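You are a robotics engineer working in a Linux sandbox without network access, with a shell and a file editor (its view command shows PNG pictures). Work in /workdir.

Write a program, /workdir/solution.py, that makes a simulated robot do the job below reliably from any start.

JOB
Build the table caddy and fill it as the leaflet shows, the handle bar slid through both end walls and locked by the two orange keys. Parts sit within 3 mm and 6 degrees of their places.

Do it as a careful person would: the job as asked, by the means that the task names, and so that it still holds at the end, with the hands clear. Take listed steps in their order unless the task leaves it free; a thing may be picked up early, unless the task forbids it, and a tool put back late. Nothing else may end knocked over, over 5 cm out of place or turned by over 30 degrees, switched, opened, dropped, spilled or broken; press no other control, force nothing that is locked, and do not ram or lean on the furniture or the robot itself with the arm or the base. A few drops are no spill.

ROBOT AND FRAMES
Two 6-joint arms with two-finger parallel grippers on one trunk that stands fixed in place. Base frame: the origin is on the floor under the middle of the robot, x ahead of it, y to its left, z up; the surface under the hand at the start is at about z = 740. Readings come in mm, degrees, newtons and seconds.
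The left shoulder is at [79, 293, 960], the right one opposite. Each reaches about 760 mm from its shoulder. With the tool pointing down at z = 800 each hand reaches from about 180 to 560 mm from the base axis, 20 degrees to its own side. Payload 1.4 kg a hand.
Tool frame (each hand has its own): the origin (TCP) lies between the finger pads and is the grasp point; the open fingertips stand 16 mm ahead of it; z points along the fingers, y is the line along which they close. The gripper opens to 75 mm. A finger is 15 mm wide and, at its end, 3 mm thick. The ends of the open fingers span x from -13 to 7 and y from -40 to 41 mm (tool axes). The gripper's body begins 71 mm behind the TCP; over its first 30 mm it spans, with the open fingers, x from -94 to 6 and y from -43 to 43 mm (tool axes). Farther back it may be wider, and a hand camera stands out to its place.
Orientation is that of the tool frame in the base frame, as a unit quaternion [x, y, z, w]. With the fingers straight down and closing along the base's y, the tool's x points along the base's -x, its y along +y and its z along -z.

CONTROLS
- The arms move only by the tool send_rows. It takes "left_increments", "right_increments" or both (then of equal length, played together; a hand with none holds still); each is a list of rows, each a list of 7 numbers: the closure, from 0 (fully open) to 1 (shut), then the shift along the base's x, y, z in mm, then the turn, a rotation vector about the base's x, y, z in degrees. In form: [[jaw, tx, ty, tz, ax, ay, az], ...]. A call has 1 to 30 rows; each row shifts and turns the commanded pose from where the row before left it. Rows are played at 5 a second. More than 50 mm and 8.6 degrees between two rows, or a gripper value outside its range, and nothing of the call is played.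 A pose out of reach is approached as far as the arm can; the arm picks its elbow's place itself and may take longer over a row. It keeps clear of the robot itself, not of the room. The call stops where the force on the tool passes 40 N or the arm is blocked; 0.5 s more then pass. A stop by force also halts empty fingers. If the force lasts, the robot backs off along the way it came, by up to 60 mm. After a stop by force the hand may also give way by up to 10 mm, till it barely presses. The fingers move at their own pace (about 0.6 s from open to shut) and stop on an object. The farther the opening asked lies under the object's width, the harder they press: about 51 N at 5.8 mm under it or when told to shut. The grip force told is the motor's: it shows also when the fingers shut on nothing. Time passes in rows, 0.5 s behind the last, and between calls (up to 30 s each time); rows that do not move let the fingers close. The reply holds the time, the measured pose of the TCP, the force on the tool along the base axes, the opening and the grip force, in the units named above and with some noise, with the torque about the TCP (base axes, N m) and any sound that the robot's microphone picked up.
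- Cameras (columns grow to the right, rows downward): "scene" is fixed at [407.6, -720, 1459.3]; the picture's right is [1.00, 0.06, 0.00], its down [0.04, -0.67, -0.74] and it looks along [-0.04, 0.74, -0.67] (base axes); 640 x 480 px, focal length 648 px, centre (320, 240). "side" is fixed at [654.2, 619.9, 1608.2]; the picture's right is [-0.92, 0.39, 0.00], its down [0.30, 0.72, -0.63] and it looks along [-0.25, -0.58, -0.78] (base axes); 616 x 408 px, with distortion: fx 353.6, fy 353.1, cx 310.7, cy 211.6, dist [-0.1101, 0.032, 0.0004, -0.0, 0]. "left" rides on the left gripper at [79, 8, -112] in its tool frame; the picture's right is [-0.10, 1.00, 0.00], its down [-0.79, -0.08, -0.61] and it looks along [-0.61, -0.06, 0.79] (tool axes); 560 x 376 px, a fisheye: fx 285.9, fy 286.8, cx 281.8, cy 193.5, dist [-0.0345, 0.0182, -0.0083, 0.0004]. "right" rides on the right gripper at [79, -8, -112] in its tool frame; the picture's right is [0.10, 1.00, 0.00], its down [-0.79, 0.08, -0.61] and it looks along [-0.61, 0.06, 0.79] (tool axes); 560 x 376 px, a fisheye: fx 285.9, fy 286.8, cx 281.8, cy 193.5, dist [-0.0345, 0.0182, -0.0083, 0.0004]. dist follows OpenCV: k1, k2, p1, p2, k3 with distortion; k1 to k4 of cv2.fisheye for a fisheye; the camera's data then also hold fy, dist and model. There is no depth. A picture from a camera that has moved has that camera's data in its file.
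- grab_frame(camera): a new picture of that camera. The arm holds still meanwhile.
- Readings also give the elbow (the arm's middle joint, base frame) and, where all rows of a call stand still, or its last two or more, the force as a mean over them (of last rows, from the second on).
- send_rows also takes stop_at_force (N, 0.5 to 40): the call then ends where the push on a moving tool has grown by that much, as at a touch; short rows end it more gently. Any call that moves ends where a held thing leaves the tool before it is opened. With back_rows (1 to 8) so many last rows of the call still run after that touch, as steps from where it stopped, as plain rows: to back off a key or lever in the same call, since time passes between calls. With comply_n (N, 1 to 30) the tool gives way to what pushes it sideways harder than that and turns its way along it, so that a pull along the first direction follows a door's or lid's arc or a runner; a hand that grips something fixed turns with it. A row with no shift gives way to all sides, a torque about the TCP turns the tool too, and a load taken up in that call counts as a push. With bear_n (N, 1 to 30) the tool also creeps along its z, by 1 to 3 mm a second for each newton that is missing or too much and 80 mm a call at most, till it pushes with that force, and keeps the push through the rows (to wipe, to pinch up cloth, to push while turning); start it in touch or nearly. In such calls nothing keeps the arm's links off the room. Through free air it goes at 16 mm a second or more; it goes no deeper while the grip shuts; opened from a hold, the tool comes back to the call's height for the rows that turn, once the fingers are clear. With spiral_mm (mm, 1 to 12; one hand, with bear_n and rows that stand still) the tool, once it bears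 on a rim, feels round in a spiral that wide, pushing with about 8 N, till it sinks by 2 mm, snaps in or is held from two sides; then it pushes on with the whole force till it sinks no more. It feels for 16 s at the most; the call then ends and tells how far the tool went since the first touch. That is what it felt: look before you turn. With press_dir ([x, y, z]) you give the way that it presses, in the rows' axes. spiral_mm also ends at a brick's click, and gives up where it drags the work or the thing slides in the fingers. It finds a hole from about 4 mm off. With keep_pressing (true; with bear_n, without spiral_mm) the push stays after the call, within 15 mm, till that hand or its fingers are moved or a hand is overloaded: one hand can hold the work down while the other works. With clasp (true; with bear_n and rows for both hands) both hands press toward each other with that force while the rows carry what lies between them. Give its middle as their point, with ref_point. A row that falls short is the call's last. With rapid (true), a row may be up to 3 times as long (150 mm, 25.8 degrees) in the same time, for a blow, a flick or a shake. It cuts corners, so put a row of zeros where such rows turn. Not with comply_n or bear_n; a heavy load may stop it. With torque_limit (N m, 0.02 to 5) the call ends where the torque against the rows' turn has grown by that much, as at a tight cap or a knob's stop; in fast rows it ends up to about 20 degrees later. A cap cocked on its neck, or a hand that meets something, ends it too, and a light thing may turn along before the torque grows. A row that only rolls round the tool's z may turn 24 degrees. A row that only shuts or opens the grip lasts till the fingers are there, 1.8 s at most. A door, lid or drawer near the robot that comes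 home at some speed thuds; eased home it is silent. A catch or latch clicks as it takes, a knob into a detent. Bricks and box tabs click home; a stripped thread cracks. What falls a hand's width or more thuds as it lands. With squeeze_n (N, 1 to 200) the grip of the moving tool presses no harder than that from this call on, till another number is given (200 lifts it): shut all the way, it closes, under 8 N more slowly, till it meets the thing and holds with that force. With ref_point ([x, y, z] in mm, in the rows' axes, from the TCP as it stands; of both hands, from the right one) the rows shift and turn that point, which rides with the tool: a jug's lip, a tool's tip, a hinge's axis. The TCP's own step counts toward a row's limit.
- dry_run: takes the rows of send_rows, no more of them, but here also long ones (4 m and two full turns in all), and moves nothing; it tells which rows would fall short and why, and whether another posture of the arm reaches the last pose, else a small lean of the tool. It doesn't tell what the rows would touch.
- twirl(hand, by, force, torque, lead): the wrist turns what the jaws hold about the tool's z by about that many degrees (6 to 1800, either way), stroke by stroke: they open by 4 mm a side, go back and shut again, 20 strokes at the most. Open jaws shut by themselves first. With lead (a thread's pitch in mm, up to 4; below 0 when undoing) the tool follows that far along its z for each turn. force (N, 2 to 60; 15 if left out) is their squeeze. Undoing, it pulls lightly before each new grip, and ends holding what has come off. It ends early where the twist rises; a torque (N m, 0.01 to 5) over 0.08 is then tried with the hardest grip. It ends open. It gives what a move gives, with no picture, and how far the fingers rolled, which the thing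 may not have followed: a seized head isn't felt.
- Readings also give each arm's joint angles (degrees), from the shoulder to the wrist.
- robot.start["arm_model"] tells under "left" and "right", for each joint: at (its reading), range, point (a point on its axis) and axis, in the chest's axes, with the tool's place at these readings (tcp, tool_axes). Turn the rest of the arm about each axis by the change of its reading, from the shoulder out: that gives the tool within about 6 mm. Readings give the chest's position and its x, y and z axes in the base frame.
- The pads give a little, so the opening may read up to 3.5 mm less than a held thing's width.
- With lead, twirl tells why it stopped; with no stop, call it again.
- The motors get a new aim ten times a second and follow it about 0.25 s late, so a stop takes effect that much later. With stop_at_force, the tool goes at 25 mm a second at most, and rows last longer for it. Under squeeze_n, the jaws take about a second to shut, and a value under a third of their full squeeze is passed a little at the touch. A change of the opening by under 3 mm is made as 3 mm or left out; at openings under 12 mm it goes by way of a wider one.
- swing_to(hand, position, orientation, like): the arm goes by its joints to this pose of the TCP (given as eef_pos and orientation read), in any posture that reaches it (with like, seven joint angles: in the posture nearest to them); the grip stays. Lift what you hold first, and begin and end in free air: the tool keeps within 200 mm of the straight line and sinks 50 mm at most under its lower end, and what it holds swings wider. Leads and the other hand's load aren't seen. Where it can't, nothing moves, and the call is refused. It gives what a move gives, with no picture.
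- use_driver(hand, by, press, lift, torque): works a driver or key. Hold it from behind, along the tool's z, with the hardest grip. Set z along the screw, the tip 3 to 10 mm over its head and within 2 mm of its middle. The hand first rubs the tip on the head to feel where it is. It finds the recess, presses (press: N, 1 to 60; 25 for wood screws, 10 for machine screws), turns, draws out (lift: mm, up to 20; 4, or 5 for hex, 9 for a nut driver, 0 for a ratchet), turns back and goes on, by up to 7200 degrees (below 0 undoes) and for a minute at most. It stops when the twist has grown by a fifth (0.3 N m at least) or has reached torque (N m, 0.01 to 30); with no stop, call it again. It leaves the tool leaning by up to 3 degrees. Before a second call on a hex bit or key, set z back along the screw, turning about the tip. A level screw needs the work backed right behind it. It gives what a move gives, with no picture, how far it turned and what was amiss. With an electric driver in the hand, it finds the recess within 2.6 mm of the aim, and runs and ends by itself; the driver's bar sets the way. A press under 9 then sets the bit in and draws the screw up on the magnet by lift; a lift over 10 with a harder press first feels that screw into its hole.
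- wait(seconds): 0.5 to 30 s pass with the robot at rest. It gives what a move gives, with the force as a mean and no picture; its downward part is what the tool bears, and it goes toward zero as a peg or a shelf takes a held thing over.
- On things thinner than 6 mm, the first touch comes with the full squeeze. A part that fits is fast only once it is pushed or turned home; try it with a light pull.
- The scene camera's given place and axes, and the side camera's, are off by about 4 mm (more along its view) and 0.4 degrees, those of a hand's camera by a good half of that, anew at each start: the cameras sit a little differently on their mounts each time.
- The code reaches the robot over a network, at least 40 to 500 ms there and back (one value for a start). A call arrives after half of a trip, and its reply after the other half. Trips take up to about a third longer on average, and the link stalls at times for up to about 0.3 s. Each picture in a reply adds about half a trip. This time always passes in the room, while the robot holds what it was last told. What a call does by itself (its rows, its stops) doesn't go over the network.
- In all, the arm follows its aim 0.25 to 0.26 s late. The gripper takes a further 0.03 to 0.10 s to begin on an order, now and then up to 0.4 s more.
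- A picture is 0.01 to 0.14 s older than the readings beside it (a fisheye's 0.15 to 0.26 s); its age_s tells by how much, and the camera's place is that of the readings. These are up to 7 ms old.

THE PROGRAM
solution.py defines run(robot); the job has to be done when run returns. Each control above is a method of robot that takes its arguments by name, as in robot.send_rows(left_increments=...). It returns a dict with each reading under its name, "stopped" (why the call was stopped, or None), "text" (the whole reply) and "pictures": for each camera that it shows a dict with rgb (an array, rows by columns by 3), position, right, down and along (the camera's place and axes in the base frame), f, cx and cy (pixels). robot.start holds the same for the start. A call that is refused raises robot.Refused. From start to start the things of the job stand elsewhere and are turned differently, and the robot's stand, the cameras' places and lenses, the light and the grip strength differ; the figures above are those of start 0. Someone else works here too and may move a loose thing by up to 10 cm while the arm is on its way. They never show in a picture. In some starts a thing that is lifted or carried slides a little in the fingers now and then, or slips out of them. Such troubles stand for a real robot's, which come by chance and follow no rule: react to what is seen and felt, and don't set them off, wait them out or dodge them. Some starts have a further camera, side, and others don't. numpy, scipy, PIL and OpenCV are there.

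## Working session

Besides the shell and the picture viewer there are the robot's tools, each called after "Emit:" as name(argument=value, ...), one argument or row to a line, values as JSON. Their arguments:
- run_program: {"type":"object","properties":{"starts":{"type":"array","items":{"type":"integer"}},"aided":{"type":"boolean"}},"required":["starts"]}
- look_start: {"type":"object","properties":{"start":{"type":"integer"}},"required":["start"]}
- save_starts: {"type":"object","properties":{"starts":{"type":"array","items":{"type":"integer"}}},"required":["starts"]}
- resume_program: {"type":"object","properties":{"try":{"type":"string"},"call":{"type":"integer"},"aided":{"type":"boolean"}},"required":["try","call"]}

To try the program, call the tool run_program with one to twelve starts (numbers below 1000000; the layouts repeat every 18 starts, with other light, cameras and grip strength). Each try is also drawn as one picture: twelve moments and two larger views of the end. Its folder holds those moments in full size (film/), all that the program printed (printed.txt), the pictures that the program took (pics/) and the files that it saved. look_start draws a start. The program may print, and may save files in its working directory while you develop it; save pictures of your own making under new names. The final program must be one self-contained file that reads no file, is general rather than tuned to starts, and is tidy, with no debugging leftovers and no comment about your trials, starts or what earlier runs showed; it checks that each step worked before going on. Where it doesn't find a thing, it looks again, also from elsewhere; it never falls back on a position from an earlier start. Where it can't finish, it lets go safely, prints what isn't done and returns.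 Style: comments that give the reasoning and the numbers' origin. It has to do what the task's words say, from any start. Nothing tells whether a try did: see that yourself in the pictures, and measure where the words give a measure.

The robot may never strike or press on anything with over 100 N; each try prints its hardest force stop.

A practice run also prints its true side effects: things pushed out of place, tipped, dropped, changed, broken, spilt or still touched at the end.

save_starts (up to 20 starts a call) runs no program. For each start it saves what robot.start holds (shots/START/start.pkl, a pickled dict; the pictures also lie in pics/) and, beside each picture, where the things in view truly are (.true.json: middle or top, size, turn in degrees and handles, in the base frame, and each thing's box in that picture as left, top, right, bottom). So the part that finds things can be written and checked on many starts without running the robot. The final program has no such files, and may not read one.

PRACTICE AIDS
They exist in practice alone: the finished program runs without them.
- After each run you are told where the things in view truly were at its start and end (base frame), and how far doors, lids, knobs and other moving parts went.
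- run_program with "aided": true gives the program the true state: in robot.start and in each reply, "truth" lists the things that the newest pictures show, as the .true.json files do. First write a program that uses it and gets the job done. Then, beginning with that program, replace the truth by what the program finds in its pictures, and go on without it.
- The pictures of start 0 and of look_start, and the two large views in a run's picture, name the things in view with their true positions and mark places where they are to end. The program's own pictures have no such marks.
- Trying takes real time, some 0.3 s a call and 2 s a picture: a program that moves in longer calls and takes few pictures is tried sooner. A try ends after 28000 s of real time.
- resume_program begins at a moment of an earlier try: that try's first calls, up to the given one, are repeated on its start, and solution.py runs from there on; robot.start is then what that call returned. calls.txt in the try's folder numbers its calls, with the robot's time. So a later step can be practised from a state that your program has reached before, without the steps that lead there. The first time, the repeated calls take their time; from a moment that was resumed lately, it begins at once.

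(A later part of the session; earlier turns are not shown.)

```bash
cd /workdir; ls dev tmp runs; wc -l dev/*.py; cat dev/s00_math.py dev/s10_shapes.py
```

```text
dev:
__pycache__
basic.py
cam.py
kin.py
s00_math.py
s10_shapes.py
s20_view.py
s30_chain.py
s40_belief.py
s50_hand.py
s60_plan.py
tools.py

runs:
002_start17
003_start0
004_start4
005_start4
006_start4
007_start0
007_start4
007_start5
008_start4
008_start5
009_start0
009_start1
009_start2
009_start3
009_start4
009_start5
009_start6
009_start7
009_start8

tmp:
a.png
b.png
body.py
bp.py
cal.pk
cal1.py
cal2.py
cal3.py
ctl.py
ek.py
ek2.py
ek3.py
f1.py
f2.py
fing.pk
fing.py
fing2.py
g1.py
geo.pkl
geo.py
lay.py
leaf.py
m.py
mont.py
o1
o2
pk.py
pl.py
scenes0.png
scenes1.png
st.py
sv.py
sv2.py
truth.py
   39 dev/basic.py
   31 dev/cam.py
   41 dev/kin.py
   92 dev/s00_math.py
  240 dev/s10_shapes.py
  199 dev/s20_view.py
   95 dev/s30_chain.py
  209 dev/s40_belief.py
  128 dev/s50_hand.py
  172 dev/s60_plan.py
   31 dev/tools.py
 1277 total
import numpy as np
import cv2
from scipy.spatial import ConvexHull
from scipy.spatial.transform import Rotation

# ---------------------------------------------------------------- poses (4 x 4, mm; angles in degrees)

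X, Y, Z = np.eye(3)
DOWN = np.diag([-1.0, 1.0, -1.0])   # the tool's axes with the fingers straight down


def turn(vector):
    """Rotation matrix of a rotation vector in radians."""
    angle = np.sqrt(vector[0] ** 2 + vector[1] ** 2 + vector[2] ** 2)
    if angle < 1e-12:
        return np.eye(3)
    x, y, z = vector[0] / angle, vector[1] / angle, vector[2] / angle
    k = np.array([[0, -z, y], [z, 0, -x], [-y, x, 0]])
    return np.eye(3) + np.sin(angle) * k + (1 - np.cos(angle)) * (k @ k)


def rot(axis, degrees):
    return turn(np.radians(degrees) * np.asarray(axis, float))


def rotvec(r):
    """Rotation vector (radians) of a rotation matrix."""
    v = np.array([r[2, 1] - r[1, 2], r[0, 2] - r[2, 0], r[1, 0] - r[0, 1]]) / 2
    sine, cosine = np.sqrt(v @ v), (r[0, 0] + r[1, 1] + r[2, 2] - 1) / 2
    if cosine < -0.99:
        return Rotation.from_matrix(r).as_rotvec()
    return v if sine < 1e-9 else v * np.arctan2(sine, cosine) / sine


def pose(place=(0, 0, 0), r=None):
    t = np.eye(4)
    t[:3, 3] = place
    if r is not None:
        t[:3, :3] = r
    return t


def level(x, y, z, yaw=0.0):
    return pose((x, y, z), rot(Z, yaw))


def inv(t):
    return pose(-t[:3, :3].T @ t[:3, 3], t[:3, :3].T)


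def put(t, points):
    return np.asarray(points, float) @ t[:3, :3].T + t[:3, 3]


def shifted(t, by):
    return pose(t[:3, 3] + by, t[:3, :3])


def yaw_of(t):
    return np.degrees(np.arctan2(t[1, 0], t[0, 0]))


def wrap(degrees, period=360.0):
    return (degrees + period / 2) % period - period / 2


def unit(v):
    return v / (np.linalg.norm(v, axis=-1, keepdims=True) + 1e-12)


def gap(a, b):
    """Shift (mm) and rotation vector (degrees) that lead from pose a to pose b."""
    return b[:3, 3] - a[:3, 3], np.degrees(rotvec(b[:3, :3] @ a[:3, :3].T))


def blend(a, b, share):
    shift, spin = gap(a, b)
    return pose(a[:3, 3] + share * shift, turn(np.radians(share * spin)) @ a[:3, :3])


def nudge(six):
    """The pose that shifts by six[:3] (mm) and turns by six[3:] (degrees)."""
    return pose(six[:3], turn(np.radians(six[3:])))


def twists(t):
    """Columns: how space moves (shift at the origin, turn) for each of nudge's six numbers at pose t."""
    r, g = t[:3, :3], np.zeros((6, 6))
    g[:3, :3] = r
    g[3:, 3:] = np.radians(r)
    g[:3, 3:] = np.cross(t[:3, 3], g[3:, 3:].T).T
    return g
from s00_math import *

# ---------------------------------------------------------------- the parts' shapes

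# Paints. CUT: the dark laser-cut edges; HIDDEN: the robot itself.
NOTHING, GREEN, WOOD, ORANGE, GREY, CUT, RED, YELLOW, BLACK, WHITE, HIDDEN = range(11)


class Shape:
    """What all shapes share: their convex hull, to keep clear of. Axes: the frame they are drawn in."""
    axes, marks = np.eye(4), None

    def wrap_up(self, corners):
        self.corners = np.array(corners, float)
        self.box = np.array([self.corners.min(0), self.corners.max(0)])
        self.faces = np.unique(ConvexHull(self.corners).equations.round(6), axis=0)
        self.slants = self.faces[np.abs(self.faces[:, :3]).max(1) < 0.999]

    def distance(self, points):
        """A close lower bound on each point's distance from the hull; negative inside."""
        beyond = np.maximum(self.box[0] - points, points - self.box[1])
        far = np.linalg.norm(np.maximum(beyond, 0), axis=1) + np.minimum(beyond.max(1), 0)
        return np.maximum(far, (points @ self.slants[:, :3].T + self.slants[:, 3]).max(1, initial=-np.inf))

    def crossings(self, eye, rays):
        """Which rays pass through the box, and where they enter and leave it along each axis."""
        ends = (self.box[:, None] - eye) / np.where(np.abs(rays) < 1e-9, 1e-9, rays)
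        enter, leave = ends.min(0), ends.max(0)
        near = np.flatnonzero((enter.max(1) < leave.min(1)) & (leave.min(1) > 0))
        return near, enter[near], leave[near]


class Plate(Shape):
    """An outline with holes, cut from a sheet that spans low..high along its normal."""

    def __init__(self, loops, low, high, paint, upright=False, bare_below=-1e9, step=3.0):
        self.low, self.high, self.paint, self.bare_below = low, high, paint, bare_below
        self.axes = pose(r=np.c_[X, Z, -Y] if upright else np.eye(3))
        self.loops = []
        for i, loop in enumerate(loops):   # material lies to the left of each side
            loop = np.array(loop, float)
            area = np.sum(loop[:, 0] * np.roll(loop[:, 1], -1) - loop[:, 1] * np.roll(loop[:, 0], -1))
            self.loops.append(loop if (area > 0) == (i == 0) else loop[::-1])
        self.start = np.vstack(self.loops)
        self.side = np.vstack([np.roll(loop, -1, 0) - loop for loop in self.loops])
        self.wrap_up([(*corner, height) for corner in self.loops[0] for height in (low, high)])
        self.mask = np.zeros(np.int32((self.box[1, 1::-1] - self.box[0, 1::-1]) * 8 + 2), np.uint8)
        cv2.fillPoly(self.mask, [np.int32(np.round((loop - self.box[0, :2]) * 128)) for loop in self.loops], 1, shift=4)
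        self.marks = self._edge_marks(step)

    def _edge_marks(self, step):
        """Points along all edges: place, direction, the two faces' normals, the first face's paint."""
        marks = []
        for index, (start, side) in enumerate(zip(self.start, self.side)):
            length = np.linalg.norm(side)
            if length < 4:
                continue
            count = max(2, int(length / step))
            along = np.r_[side / length, 0]
            for share in (1 + (length - 2) * (np.arange(count) + 0.5) / count) / length:
                a, b = start + share * side
                paint = WOOD if b < self.bare_below else self.paint
                for height, sign in ((self.low, -1), (self.high, 1)):
                    marks.append([a, b, height, *along, 0, 0, sign, along[1], -along[0], 0, paint, index])
        outward = unit(np.c_[self.side[:, 1], -self.side[:, 0]])[:len(self.loops[0])]
        for corner, after, before in zip(self.loops[0], outward, np.roll(outward, 1, 0)):
            if before[0] * after[1] - before[1] * after[0] > 0.05:
                for share in (0.35, 0.65):
                    height = self.low + share * (self.high - self.low)
                    marks.append([*corner, height, 0, 0, 1, *before, 0, *after, 0, CUT, -1])
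        return np.array(marks)

    def cast(self, eye, rays):
        """Distance and paint at which each ray (in the plate's axes) meets the plate."""
        far, paint = np.full(len(rays), np.inf), np.zeros(len(rays), int)
        near, enter, leave = self.crossings(eye, rays)
        if len(near) == 0:
            return far, paint
        d, enter, leave = rays[near, :2], enter[:, 2], leave[:, 2]
        spot = eye[:2] + enter[:, None] * d
        cell = np.int32(np.clip(np.round((spot - self.box[0, :2]) * 8), -1, np.array(self.mask.shape[::-1]) - 1))
        on_face = (self.mask[cell[:, 1], cell[:, 0]] > 0) & (cell.min(1) >= 0) & (enter > 0)
        far[near[on_face]] = enter[on_face]
        paint[near[on_face]] = np.where(spot[on_face, 1] < self.bare_below, WOOD, self.paint)
        near, d, enter, leave = near[~on_face], d[~on_face], enter[~on_face], leave[~on_face]
        offset = self.start - eye[:2]
        det = np.outer(d[:, 0], self.side[:, 1]) - np.outer(d[:, 1], self.side[:, 0])
        det[det == 0] = 1e-12
        t = (offset[:, 0] * self.side[:, 1] - offset[:, 1] * self.side[:, 0]) / det
        share = (np.outer(d[:, 1], offset[:, 0]) - np.outer(d[:, 0], offset[:, 1])) / det
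        hit = (share >= 0) & (share <= 1) & (t > np.maximum(enter, 0)[:, None]) & (t < leave[:, None])
        far[near] = np.where(hit, t, np.inf).min(1, initial=np.inf)
        paint[near] = np.where(np.isfinite(far[near]), CUT, NOTHING)
        return far, paint


class Lump(Shape):
    """A convex solid."""

    def __init__(self, corners, paint=HIDDEN):
        self.paint = paint
        self.wrap_up(corners)

    def cast(self, eye, rays):
        far = np.full(len(rays), np.inf)
        near = self.crossings(eye, rays)[0]
        slope = rays[near] @ self.faces[:, :3].T
        t = -(self.faces[:, :3] @ eye + self.faces[:, 3]) / np.where(slope == 0, 1e-12, slope)
        enter, leave = np.where(slope < 0, t, -np.inf).max(1), np.where(slope < 0, np.inf, t).min(1)
        far[near] = np.where((enter < leave) & (enter > 0), enter, np.inf)
        return far, np.where(np.isfinite(far), self.paint, NOTHING)

    def outline_marks(self, step=3.0):
        """Points along all edges, in Plate's form; they show where one of the edge's two faces is turned away."""
        hull, marks = ConvexHull(self.corners), []
        for i, others in enumerate(hull.neighbors):
            for j in others[others > i]:
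                if hull.equations[i, :3] @ hull.equations[j, :3] < 0.9999:
                    a, b = self.corners[np.intersect1d(hull.simplices[i], hull.simplices[j])]
                    count = max(1, round(np.linalg.norm(b - a) / step))
                    marks += [[*(a + (b - a) * (k + 0.5) / count), *unit(b - a), *hull.equations[i, :3], *hull.equations[j, :3],
                               self.paint, -1] for k in range(count)]
        return np.array(marks)


class Bottle(Shape):
    """A stack of convex round pieces, each given by (radius, height) pairs. The second is the cap."""

    def __init__(self, profiles, paint):
        self.profiles, self.paint = profiles, paint
        ring = np.radians(np.arange(0, 360, 15))
        self.pieces = [Lump([(r * np.cos(a), r * np.sin(a), z) for r, z in profile for a in ring], paint) for profile in profiles]
        self.marks = np.vstack([piece.outline_marks(4.0) for piece in self.pieces])
        self.wrap_up(np.vstack([piece.corners for piece in self.pieces]))

    def cast(self, eye, rays):
        far = np.min([piece.cast(eye, rays)[0] for piece in self.pieces], 0)
        return far, np.where(np.isfinite(far), self.paint, NOTHING)

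    def distance(self, points):
        radius, height = np.hypot(points[:, 0], points[:, 1]), points[:, 2]
        beyond = np.array([[radius - max(r for r, _ in profile), np.maximum(profile[0][1] - height, height - profile[-1][1])]
                           for profile in self.profiles])
        return (np.linalg.norm(np.maximum(beyond, 0), axis=1) + np.minimum(beyond.max(1), 0)).min(0)


def oblong(x, y, width, height):
    return [(x + i * width / 2, y + j * height / 2) for i, j in ((-1, -1), (1, -1), (1, 1), (-1, 1))]


def rounded(width, height, radius):
    arcs = [(np.array(corner), np.radians(180 + 90 * i + np.array([0, 22.5, 45, 67.5, 90])))
            for i, corner in enumerate(oblong(0, 0, width - 2 * radius, height - 2 * radius))]
    return np.vstack([corner + radius * np.c_[np.cos(a), np.sin(a)] for corner, a in arcs])


def notches(mouth, root):
    """The three chamfered notches along an edge, from -x to +x."""
    half, lead = SLOT / 2, np.sign(root - mouth) * 2.5
    shape = [(-half - 1.5, mouth), (-half, mouth + lead), (-half, root), (half, root), (half, mouth + lead), (half + 1.5, mouth)]
    return [(x + dx, z) for x in (-PITCH, 0, PITCH) for dx, z in shape]


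def diamonds(x, z, spread, size):
    return [[(x + i * spread + k * size, z + j * spread + m * size) for k, m in ((1, 0), (0, 1), (-1, 0), (0, -1))]
            for i, j in ((1, 0), (0, 1), (-1, 0), (0, -1))]


def mirrored(half):
    return half + [(-x, z) for x, z in half[::-1]]


# Sizes in mm, measured from close pictures of the parts. Walls have x along them, z up and their
# origin in the middle of the edge that stands on the base.
PITCH, SLOT = 56.0, 6.4       # between the walls; width of a notch for the 6 mm sheet
BAR_Z, KEY_X = 125.3, 62.8    # the bar's slot over the base; the keys' holes from the bar's middle
TABS = [(x + dx, z) for x in (-28, 28) for dx, z in ((-10, 0), (-10, -7), (-9, -9), (9, -9), (10, -7), (10, 0))]
TABBED = [(-70, 0)] + TABS + [(70, 0), (70, 48)] + notches(48, 23.7)[::-1] + [(-70, 48)]
SIDE_WALL = Plate([TABBED] + diamonds(-28, 24, 7, 4.3) + diamonds(28, 24, 7, 4.3), -3, 3, GREEN, True, -0.01)
DIVIDER = Plate([TABBED], -3, 3, WOOD, True)
CROSS = Plate([[(-70, 0)] + notches(0, 24.3) + [(70, 0), (70, 48), (-70, 48)]], -3, 3, WOOD, True)
END_WALL = Plate([notches(0, 24.3) + mirrored([(70, 0), (70, 56), (20, 133), (12, 138)]), oblong(0, BAR_Z, 16.6, 6.6)]
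                 + diamonds(0, 82, 8.5, 5.3), -3, 3, GREEN, True)
BAR = Plate([mirrored([(86, -8), (89, -7), (89, 7), (86, 8)]), oblong(-KEY_X, 0, 6.6, 7.6), oblong(KEY_X, 0, 6.6, 7.6)],
            -3, 3, WOOD)
KEY = Plate([mirrored([(2.5, -17), (3.5, -15), (3.5, 0), (7, 0), (10, 12), (10, 26), (6, 30)])], -3, 3, ORANGE, True, -0.01, 2)
BASE = Plate([rounded(150, 150, 8)] + [oblong(x, y, 20.4, 6.3) for x in (-28, 28) for y in (-PITCH, 0, PITCH)], -12, 0, WOOD)
LEFT_RACK = Plate([rounded(160, 125, 6)], -18, 0, GREY, step=5)
RIGHT_RACK = Plate([rounded(170, 125, 6)], -18, 0, GREY, step=5)
KEY_BLOCK = Plate([rounded(50, 90, 6)], -24, 0, GREY)
CRADLE = Lump([(x, y, z) for x in (-54, 54) for y in (-19, 19) for z in (-18, -6)])   # under the bar
SHAKER = [[(19, 0), (21, 2.5), (21, 60), (16, 66)], [(17, 66), (17, 75.5), (12, 79.5), (5, 81)]]
SQUEEZER = [[(19, 0), (21, 2.5), (21, 68), (14, 76)], [(15, 76), (15, 84.5), (4, 86)], [(4, 86), (1.5, 102)]]

# The gripper in tool axes. Each finger is a wedge with a gusset toward -x; y counts from its pad.
FINGER = np.array([(8, -1, 17), (8, 4, 17), (-14, -1, 17), (-14, 4, 17), (8, 0, -71), (8, 25, -60), (8, 25, -71),
                   (-92, 0, -71), (-92, 0, -62), (-92, 9, -71)], float)
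FINGERS = [Lump(FINGER * (1, side, 1)) for side in (1, -1)]
PALM = Lump([(x, y, z) for x in (-94, 8) for y in (-44, 44) for z in (-64, -105)])
WRIST = Lump([(x, y, z) for x in (-78, -10) for y in (-34, 34) for z in (-105, -210)])
TIP = np.array([(5.5, 0, 15.5), (-5, 0, 15.5), (5.5, 3.1, 15.5), (-5, 3.1, 15.5), (-18.9, 0, 0), (-28, 0, -14), (7, 0, -14), (7, 7.1, -14)])


def fingertip(side):
    """The exact end of a finger. Its own camera sees it, which tells how that camera sits."""
    tip = Lump(TIP * (1, side, 1), BLACK)
    tip.marks = tip.outline_marks(1.5)
    tip.marks = tip.marks[tip.marks[:, 2] > -12]
    return tip


def hand_bodies(tool, opening):
    return [(PALM, tool), (WRIST, tool)] + [(finger, tool @ pose((0, side * opening / 2, 0))) for finger, side in zip(FINGERS, (1, -1))]


# The same as balls (x, y, z, radius), to plan moves with.
FINGER_BALLS = np.array([(3.5, 1.5, 13.5, 2), (-3.5, 1.5, 13.5, 2), (3.5, 2, 6, 3), (-3.5, 2, 6, 3), (-10, 2, 6, 2.5), (3, 3, -3, 4),
                         (-7, 3, -3, 4), (-17, 2, -3, 3), (2, 4, -15, 6), (-11, 3, -15, 5), (-25, 2, -15, 4), (0, 7, -30, 9),
                         (-17, 4, -30, 6), (-34, 2, -30, 5), (-2, 12, -50, 13), (-28, 4, -48, 8), (-52, 3, -48, 6), (-68, 4, -60, 8),
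                         (-86, 4, -65, 8)])
BODY_BALLS = np.array([(x, y, -84, 18) for x in (-82, -57, -32, -6) for y in (-32, 0, 32)]
                      + [(-44, 0, -120, 37), (88, 0, -120, 22), (55, 0, -126, 13), (20, 0, -132, 13)], float)


def hand_balls(opening):
    finger = FINGER_BALLS + (0, opening / 2, 0, 0)
    return np.vstack([finger, finger * (1, -1, 1, 1), BODY_BALLS])


def skin(shape, step=16.0):
    """Small balls all over a carried part."""
    if isinstance(shape, Bottle):
        return np.array([(x, y, z, 10) for x, y in oblong(0, 0, 16, 16) for z in (9, 28, 47, 64)])
    loop = shape.loops[0][ConvexHull(shape.loops[0]).vertices]
    rim = np.vstack([np.linspace(a, b, int(np.ceil(np.linalg.norm(b - a) / step)), endpoint=False)
                     for a, b in zip(loop, np.roll(loop, -1, 0))])
    rim = np.vstack([rim, (rim[::2] + rim.mean(0)) / 2])
    half = (shape.high - shape.low) / 2
    rim = rim - half * unit(rim - rim.mean(0))
    return np.c_[put(shape.axes, np.c_[rim, np.full(len(rim), shape.low + half)]), np.full(len(rim), half)]
```

```bash
cd /workdir; cat dev/s20_view.py dev/s30_chain.py
```

```text
from s10_shapes import *

# ---------------------------------------------------------------- pictures and edges

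TABLE = 740.0
# Which blend of red, green and blue falls across an edge: greenness, yellowness, brightness. The first
# two are nil for both the cut edges and the table, so a thin strip of cut edge doesn't mislead them.
SIGNS = np.float32([(-1, 1, 0), (1, 0, -1), (1 / 3, 1 / 3, 1 / 3)])


def soft(value, none, full):
    return np.clip((value - none) / (full - none), 0, 1)


class View:
    """One picture with its lens, and how well each pixel matches each paint."""

    def __init__(self, picture):
        self.told = pose(picture["position"], Rotation.from_matrix(
            np.c_[picture["right"], picture["down"], picture["along"]]).as_matrix())
        self.pose = self.told
        self.focal = np.array([picture["f"], picture.get("fy", picture["f"])], float)
        self.centre = np.array([picture["cx"], picture["cy"]], float)
        self.dist = np.r_[picture.get("dist", []), np.zeros(5)][:5]
        self.fisheye = picture.get("model") == "fisheye"
        self.raw = np.asarray(picture["rgb"])[..., :3].astype(np.float32)
        self.size = np.array(self.raw.shape[1::-1])
        self.fitted = []
        self.judge_colours()

    def pixels(self, points):
        p = (np.asarray(points, float) - self.pose[:3, 3]) @ self.pose[:3, :3]
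        k = self.dist
        if self.fisheye:
            radius = np.hypot(p[..., 0], p[..., 1]) + 1e-9
            angle = np.arctan2(radius, p[..., 2])
            a2 = np.minimum(angle, 1.3) ** 2
            flat = p[..., :2] * (angle * (1 + a2 * (k[0] + a2 * (k[1] + a2 * (k[2] + a2 * k[3])))) / radius)[..., None]
        else:
            flat = p[..., :2] / np.maximum(p[..., 2:], 1e-3)
            r2 = np.minimum(np.sum(flat ** 2, -1, keepdims=True), 1.5)
            flat = flat * (1 + r2 * (k[0] + r2 * (k[1] + r2 * k[4])))
        return flat * self.focal + self.centre

    def rays(self, pixels):
        flat = (np.asarray(pixels, float) - self.centre) / self.focal
        seen = np.linalg.norm(flat, axis=-1, keepdims=True) + 1e-9
        a, k = seen, self.dist
        for _ in range(5):
            a2 = a * a
            a = seen / (1 + a2 * (k[0] + a2 * (k[1] + a2 * ((k[2] + a2 * k[3]) if self.fisheye else k[4]))))
        angle = a if self.fisheye else np.arctan(a)
        return np.concatenate([flat / seen * np.sin(angle), np.cos(angle)], -1) @ self.pose[:3, :3].T

    def inside(self, pixels, margin=4):
        # a fisheye's picture ends in a circle of about 300 px
        return (np.all((pixels > margin) & (pixels < self.size - 1 - margin), -1)
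                & (np.linalg.norm(pixels - self.centre, axis=-1) < (290 if self.fisheye else 1e4)))

    def table_colour(self):
        """The brightest and bluest third of what lies where the table should be: wood and floor are yellower."""
        spots = self.pixels(np.stack(np.meshgrid(np.arange(290, 640, 5.0), np.arange(-450, 450, 5.0), TABLE), -1).reshape(-1, 3))
        spots = np.int32(spots[self.inside(spots)])
        colours = (self.raw[spots[:, 1], spots[:, 0]] if len(spots) > 100 else self.raw[::4, ::4].reshape(-1, 3)) + 1
        pale = colours.min(1)
        return np.median(colours[pale >= np.percentile(pale, 70)], 0)

    def judge_colours(self):
        self.image = self.raw / np.float32(self.table_colour())
        red, green, blue = cv2.split(cv2.GaussianBlur(self.image, (0, 0), 0.6) + 0.02)
        self.warm, self.cool, self.bright = warm, cool, bright = np.log(red / green), np.log(blue / green), green
        neutral = soft(np.abs(warm), 0.25, 0.15) * soft(np.abs(cool), 0.25, 0.15)
        self.match = np.zeros((HIDDEN + 1,) + green.shape, np.float32)
        self.match[GREEN] = soft(warm, -0.1, -0.3)
        self.match[WOOD] = soft(cool, -0.2, -0.35) * soft(warm, -0.05, 0.05) * soft(warm, 0.5, 0.35) * soft(bright, 0.1, 0.18)
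        self.match[ORANGE] = soft(cool, -0.3, -0.5) * soft(warm, 0.3, 0.45) * soft(bright, 0.06, 0.12)
        self.match[GREY] = neutral * soft(bright, 0.12, 0.2) * soft(bright, 0.75, 0.6)
        self.match[CUT] = soft(bright, 0.36, 0.24) * soft(warm, -0.2, -0.05)
        self.match[RED] = soft(warm, 0.5, 0.8) * soft(cool, -0.45, -0.3)
        self.match[YELLOW] = soft(cool, -0.6, -0.9) * soft(warm, 0.55, 0.4) * soft(warm, -0.1, 0.0)
        self.match[BLACK] = neutral * soft(bright, 0.55, 0.42)
        self.match[WHITE] = neutral * soft(bright, 0.3, 0.45)

    def lookup(self, maps, which, pixels):
        cell = np.int32(np.clip(pixels + 0.5, 0, self.size - 1))
        return maps[which, cell[..., 1], cell[..., 0]]

    def cast(self, bodies, rays):
        """Distance and paint of the nearest body along each ray."""
        far, paint = np.full(len(rays), np.inf), np.zeros(len(rays), int)
        for shape, place in bodies:
            back = inv(place @ shape.axes)
            distance, colour = shape.cast(put(back, self.pose[:3, 3]), rays @ back[:3, :3].T)
            nearer = distance < far
            far[nearer], paint[nearer] = distance[nearer], colour[nearer]
        return far, paint

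    def edges(self, bodies, count=None):
        """The edge points of the first `count` bodies that should show: body, place, direction, paint, sign."""
        eye, found = self.pose[:3, 3], [np.zeros((0, 11))]
        for index, (shape, place) in enumerate(bodies[:count]):
            if shape.marks is None:
                continue
            frame, marks = place @ shape.axes, shape.marks
            sight = unit(put(inv(frame), eye) - marks[:, :3])
            face, flank = np.sum(sight * marks[:, 6:9], 1), np.sum(sight * marks[:, 9:12], 1)
            outline = marks[:, 13] < 0
            shown = np.where(outline, face * flank < 0, (face > 0) | (flank > 0))
            paint = np.where(outline | (face > 0), marks[:, 12], CUT)
            # a step from the edge onto the face that shows
            inward = -np.where((face > 0)[:, None], marks[:, 9:12], marks[:, 6:9])
            found.append(np.c_[np.full(len(marks), index), put(frame, marks[:, :3]), marks[:, 3:6] @ frame[:3, :3].T,
                               inward @ frame[:3, :3].T, paint][shown])
        found = np.vstack(found)
        found = found[self.inside(self.pixels(found[:, 1:4]))]
        points = found[:, 1:4]
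        at = self.pixels(points)
        along = self.pixels(points + found[:, 4:7]) - at
        normal = unit(np.c_[along[:, 1], -along[:, 0]])
        normal *= -np.sign(np.sum(normal * (self.pixels(points + 0.1 * found[:, 7:10]) - at), 1))[:, None]
        probes = at + np.array([-0.4, -1.8, 0.6, 1.8])[:, None, None] * normal
        far, paints = (a.reshape(4, -1) for a in self.cast(bodies, self.rays(probes.reshape(-1, 2))))
        paint, distance = found[:, 10].astype(int), np.linalg.norm(points - eye, axis=1)
        clear = ((np.abs(far[0] - distance) < np.where(paint > CUT, 12, 6)) & (paints[0] == paint) & (paints[1] == paint)
                 & (far[2] > distance - 3) & (np.linalg.norm(along, axis=1) > 0.25)
                 & np.all((paints[2:] != paint) & (paints[2:] != HIDDEN), 0))
        sign = np.select([paint == GREEN, (paint == WOOD) | (paint == ORANGE), paint > CUT], [0, 1, -1], 2)
        sense = np.where((paint == CUT) | ((paint == GREY) & (paints[3] == NOTHING)), -1.0, 1.0)
        clear &= (sign < 2) | ((paints[2] == paints[3]) & np.isin(paints[3], (NOTHING, CUT)))
        return dict(body=found[clear, 0].astype(int), point=points[clear], at=at[clear], normal=normal[clear],
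                    paint=paint[clear], sign=sign[clear], sense=sense[clear])

    def across(self, image, at, normal, steps):
        """Colours along a line across each edge; three lines side by side, against the grain of the picture."""
        line = np.float32(at[:, None] + steps[:, None] * normal[:, None])
        sideways = np.float32(np.c_[normal[:, 1], -normal[:, 0]])[:, None]
        return line, sum(cv2.remap(image, line + side * sideways, None, cv2.INTER_LINEAR, borderMode=cv2.BORDER_REPLICATE)
                         for side in (-0.8, 0, 0.8)) / 3

    def seek(self, edges, reach):
        """Search across each edge, `reach` px either way: the offset found and its trust (0..1)."""
        at, normal, paint = edges["at"], edges["normal"], edges["paint"][:, None]
        steps = np.arange(-np.ceil(reach) - 2, np.ceil(reach) + 2.1, 0.5)
        line, colour = self.across(self.image, at, normal, steps)
        change = (colour[:, 2:-6] + colour[:, 3:-5] - colour[:, 5:-3] - colour[:, 6:-2]) / 2
        fall = np.where(edges["sign"][:, None] < 0, np.linalg.norm(change, axis=2) / 1.7,   # any change at a bottle's outline
                        np.sum(change * (SIGNS[edges["sign"]] * edges["sense"][:, None])[:, None], 2))
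        match = self.lookup(self.match, paint, line)
        inner = np.maximum(match[:, 1:-7], match[:, :-8])
        outer = np.minimum(match[:, 7:-1], match[:, 8:]) * (paint != WHITE)
        trust = inner * (1 - 0.8 * outer) * soft(fall, 0.008, 0.04)
        trust[:, 1:-1] *= (fall[:, 1:-1] >= fall[:, :-2]) & (fall[:, 1:-1] > fall[:, 2:])
        trust[:, [0, -1]] = 0
        steps = steps[4:-4]
        best = np.clip(np.argmax(trust * np.sqrt(np.abs(fall)) * np.exp(-(steps / reach) ** 2), 1), 1, len(steps) - 2)
        rows = np.arange(len(at))
        before, peak, after = fall[rows, best - 1], fall[rows, best], fall[rows, best + 1]
        offset = steps[best] + 0.25 * np.clip((after - before) / np.maximum(2 * peak - before - after, 1e-6), -1, 1)
        offset += self.halfway(at + offset[:, None] * normal, normal, np.isin(edges["sign"], (0, 1))) * (paint[:, 0] != WHITE)
        return offset, trust[rows, best] * self.inside(at + offset[:, None] * normal, 2)

    def halfway(self, at, normal, coloured):
        """Where the light is half the inner colour: a lens blurs linear light, which makes bright things look larger."""
        light = self.across(self.image ** 2, at, normal, np.arange(-2.5, 2.6, 0.5))[1]
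        inner, outer = light[:, :2].mean(1), light[:, -2:].mean(1)
        share = np.sum(inner * outer, 1) / (np.sum(outer ** 2, 1) + 0.1 * np.sum(inner ** 2, 1) + 1e-9)
        key = inner - np.where(coloured, share, 1)[:, None] * outer
        part = np.sum((light[:, 2:-2] - outer[:, None]) * key[:, None], 2) / (np.sum((inner - outer) * key, 1)[:, None] + 1e-9)
        return np.clip((np.clip(part, 0, 1).sum(1) - 3.5) * 0.5, -0.8, 0.8)

    def slopes(self, points):
        """How far each point moves in the picture (px) for a twist of its body: points x 2 x 6."""
        at = self.pixels(points)
        push = np.stack([self.pixels(points + 0.1 * axis) - at for axis in (X, Y, Z)], 2) / 0.1
        return np.concatenate([push, np.cross(points[:, None], push)], 2)

    def hunt(self, edges, moves, spread, rng):
        """Random search, narrowing step by step, for where most edges have their paint inside and not outside.

        moves: the points' shifts in the picture (points x 2 x causes) for one sigma of each cause; spread: their size in px."""
        pick = np.unique(np.int32(np.linspace(0, len(moves) - 1, 140)))
        at, out, paint = np.float32(edges["at"][pick]), np.float32(edges["normal"][pick]), edges["paint"][pick]
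        moves = np.float32(moves[pick].reshape(-1, moves.shape[2]).T)
        # the steps shrink most along the causes that move the picture most
        power, ways = np.linalg.eigh(moves @ moves.T / len(pick))
        size = np.sqrt(np.maximum(power, 1e-9))
        tries, width = 1.3 * rng.standard_normal((int(np.clip(150 * spread, 400, 3000)), len(moves))), spread
        while True:
            spots = at + (np.float32(tries) @ moves).reshape(len(tries), -1, 2)
            score = -0.004 * np.sum(tries ** 2, 1)
            for probe in (1.5, np.clip(width / 3, 2.5, 7)):
                score += np.mean(self.lookup(self.match, paint, spots - probe * out)
                                 * (1 - self.lookup(self.match, paint, spots + probe * out)), 1) / 2
            best = tries[np.argsort(-score)[:20]]
            if width < 1.5:
                return best[0]
            width /= 1.8
            steps = rng.standard_normal((500, len(moves))) * np.minimum(0.45 * width / size, 0.5) @ ways.T
            tries = np.vstack([best, best[np.int32(20 * rng.random(500) ** 2)] + steps])
from s20_view import *

# ---------------------------------------------------------------- the arms' geometry

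JOINTS = [0, 1, 3, 4, 5, 6]   # the third of the seven readings belongs to no joint


class Chain:
    """An arm as a turning plane with three pitch joints, a side joint and a roll; solved in closed form.

    Its six angles (degrees) are: the plane's azimuth; the upper arm's pitch from straight up; the
    elbow's bend; the wrist's bend; the lean out of the plane; the roll about the tool's z."""

    def __init__(self, model, chest):
        point, axis = np.array(model["point"])[JOINTS] + chest, np.array(model["axis"])[JOINTS]
        tool = pose(np.array(model["tcp"]) + chest, Rotation.from_matrix(np.array(model["tool_axes"]).T).as_matrix())
        wrist = point[5] + axis[5] * ((point[4] - point[5]) @ axis[5])   # where the last two axes meet
        self.root = np.r_[point[0, :2], point[1, 2]]
        self.offset = np.linalg.norm(point[1] - self.root)
        self.links = np.linalg.norm([point[2] - point[1], point[3] - point[2], wrist - point[3]], axis=1)
        self.wrist = put(inv(tool), wrist)
        now = self.solve(tool)
        self.signs = np.sign(np.sum(axis * self.place(now)[2], 1))
        self.zero = now - self.signs * np.array(model["at"])[JOINTS]
        self.limits = np.sort(self.zero[:, None] + self.signs[:, None] * np.array(model["range"])[JOINTS], 1)
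        self.limits[2, 0] = 6   # the elbow is to stay short of straight

    def read(self, tool, angles):
        """The angles that best fit both the pose reading (good to 0.1 mm and 0.1 degrees) and the joints' readings."""
        direct = self.zero + self.signs * np.array(angles)[JOINTS]
        now = self.place(direct)[0]
        slopes = np.linalg.solve(twists(pose(now[:3, 3])), self.twists(direct))
        return direct + np.linalg.solve(slopes.T @ slopes + 1.5 * np.eye(6), slopes.T @ np.concatenate(gap(now, tool)))

    def margin(self, q):
        """Degrees that each joint has left to its nearer limit."""
        return np.minimum(q - self.limits[:, 0], self.limits[:, 1] - q)

    def place(self, q):
        """Tool poses, and a point and the axis of each joint, for one or many sets of angles."""
        q = np.radians(q)[..., None]
        out = np.cos(q[..., 0, :]) * X + np.sin(q[..., 0, :]) * Y
        across = np.cos(q[..., 0, :]) * Y - np.sin(q[..., 0, :]) * X
        points, pitch = [self.root + 0 * out, self.root + self.offset * out], 0
        for i in range(3):
            pitch = pitch + q[..., 1 + i, :]
            ahead = np.sin(pitch) * out + np.cos(pitch) * Z
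            points.append(points[-1] + self.links[i] * ahead)
        x0 = np.cos(pitch) * out - np.sin(pitch) * Z
        z = np.cos(q[..., 4, :]) * ahead - np.sin(q[..., 4, :]) * across
        y0 = np.cos(q[..., 4, :]) * across + np.sin(q[..., 4, :]) * ahead
        cosine, sine = np.cos(q[..., 5, :]), np.sin(q[..., 5, :])
        tool = np.zeros(out.shape[:-1] + (4, 4))
        tool[..., :3, :3] = np.stack([cosine * x0 + sine * y0, cosine * y0 - sine * x0, z], -1)
        tool[..., :3, 3], tool[..., 3, 3] = points[-1] - tool[..., :3, :3] @ self.wrist, 1
        return tool, np.stack(points + points[-1:], -2), np.stack([Z + 0 * out, across, across, across, x0, z], -2)

    def solve(self, tool):
        """Angles for one or many tool poses. Past full reach the elbow's bend comes out negative."""
        wrist = tool[..., :3, 3] + tool[..., :3, :3] @ self.wrist - self.root
        azimuth = np.arctan2(wrist[..., 1], wrist[..., 0])
        cosine, sine = np.cos(azimuth)[..., None], np.sin(azimuth)[..., None]
        out, across, z = cosine * X + sine * Y, cosine * Y - sine * X, tool[..., :3, 2]
        pitch = np.pi - np.arctan2(np.sum(z * out, -1), -z[..., 2])
        lean = -np.arcsin(np.clip(np.sum(z * across, -1), -1, 1))
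        x0 = np.cos(pitch)[..., None] * out - np.sin(pitch)[..., None] * Z
        roll = np.arctan2(-np.sum(x0 * tool[..., :3, 1], -1), np.sum(x0 * tool[..., :3, 0], -1))
        a, b, c = self.links
        far = np.hypot(wrist[..., 0], wrist[..., 1]) - self.offset - c * np.sin(pitch)
        high = wrist[..., 2] - c * np.cos(pitch)
        bend = (far ** 2 + high ** 2 - a * a - b * b) / (2 * a * b)
        elbow = np.arccos(np.clip(bend, -1, 1))
        shoulder = np.arctan2(far, high) - np.arctan2(b * np.sin(elbow), a + b * np.cos(elbow))
        return np.degrees(np.stack([azimuth, shoulder, elbow - np.maximum(bend - 1, 0), pitch - shoulder - elbow, lean, roll], -1))

    def twists(self, q):
        """Columns: how the hand moves for one degree of each joint."""
        _, points, axes = self.place(q)
        return np.radians(np.vstack([np.cross(points, axes).T, axes.T]))

    def loads(self, q):
        """Torque (N m) of the arm's own weight on each joint; the masses (kg) are estimates."""
        tool, points, axes = self.place(q)
        hand = tool[..., :3, 3] + tool[..., :3, :3] @ np.array([-44.0, 0, -130])
        masses = [(1.2, points[..., 1:3, :].mean(-2), 1), (1.0, points[..., 2:4, :].mean(-2), 2), (0.4, points[..., 3, :], 3), (0.9, hand, 5)]
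        lever = np.cross(Z, axes)
        return sum(-9.8e-3 * mass * np.sum((at[..., None, :] - points) * lever, -1) * (np.arange(6) <= last) for mass, at, last in masses)


def read_pose(reply, side):
    return pose(reply[side + "_eef_pos"], Rotation.from_quat(reply[side + "_orientation"]).as_matrix())


def row_between(a, b, closure):
    return [float(closure)] + np.concatenate(gap(a, b)).tolist()
```

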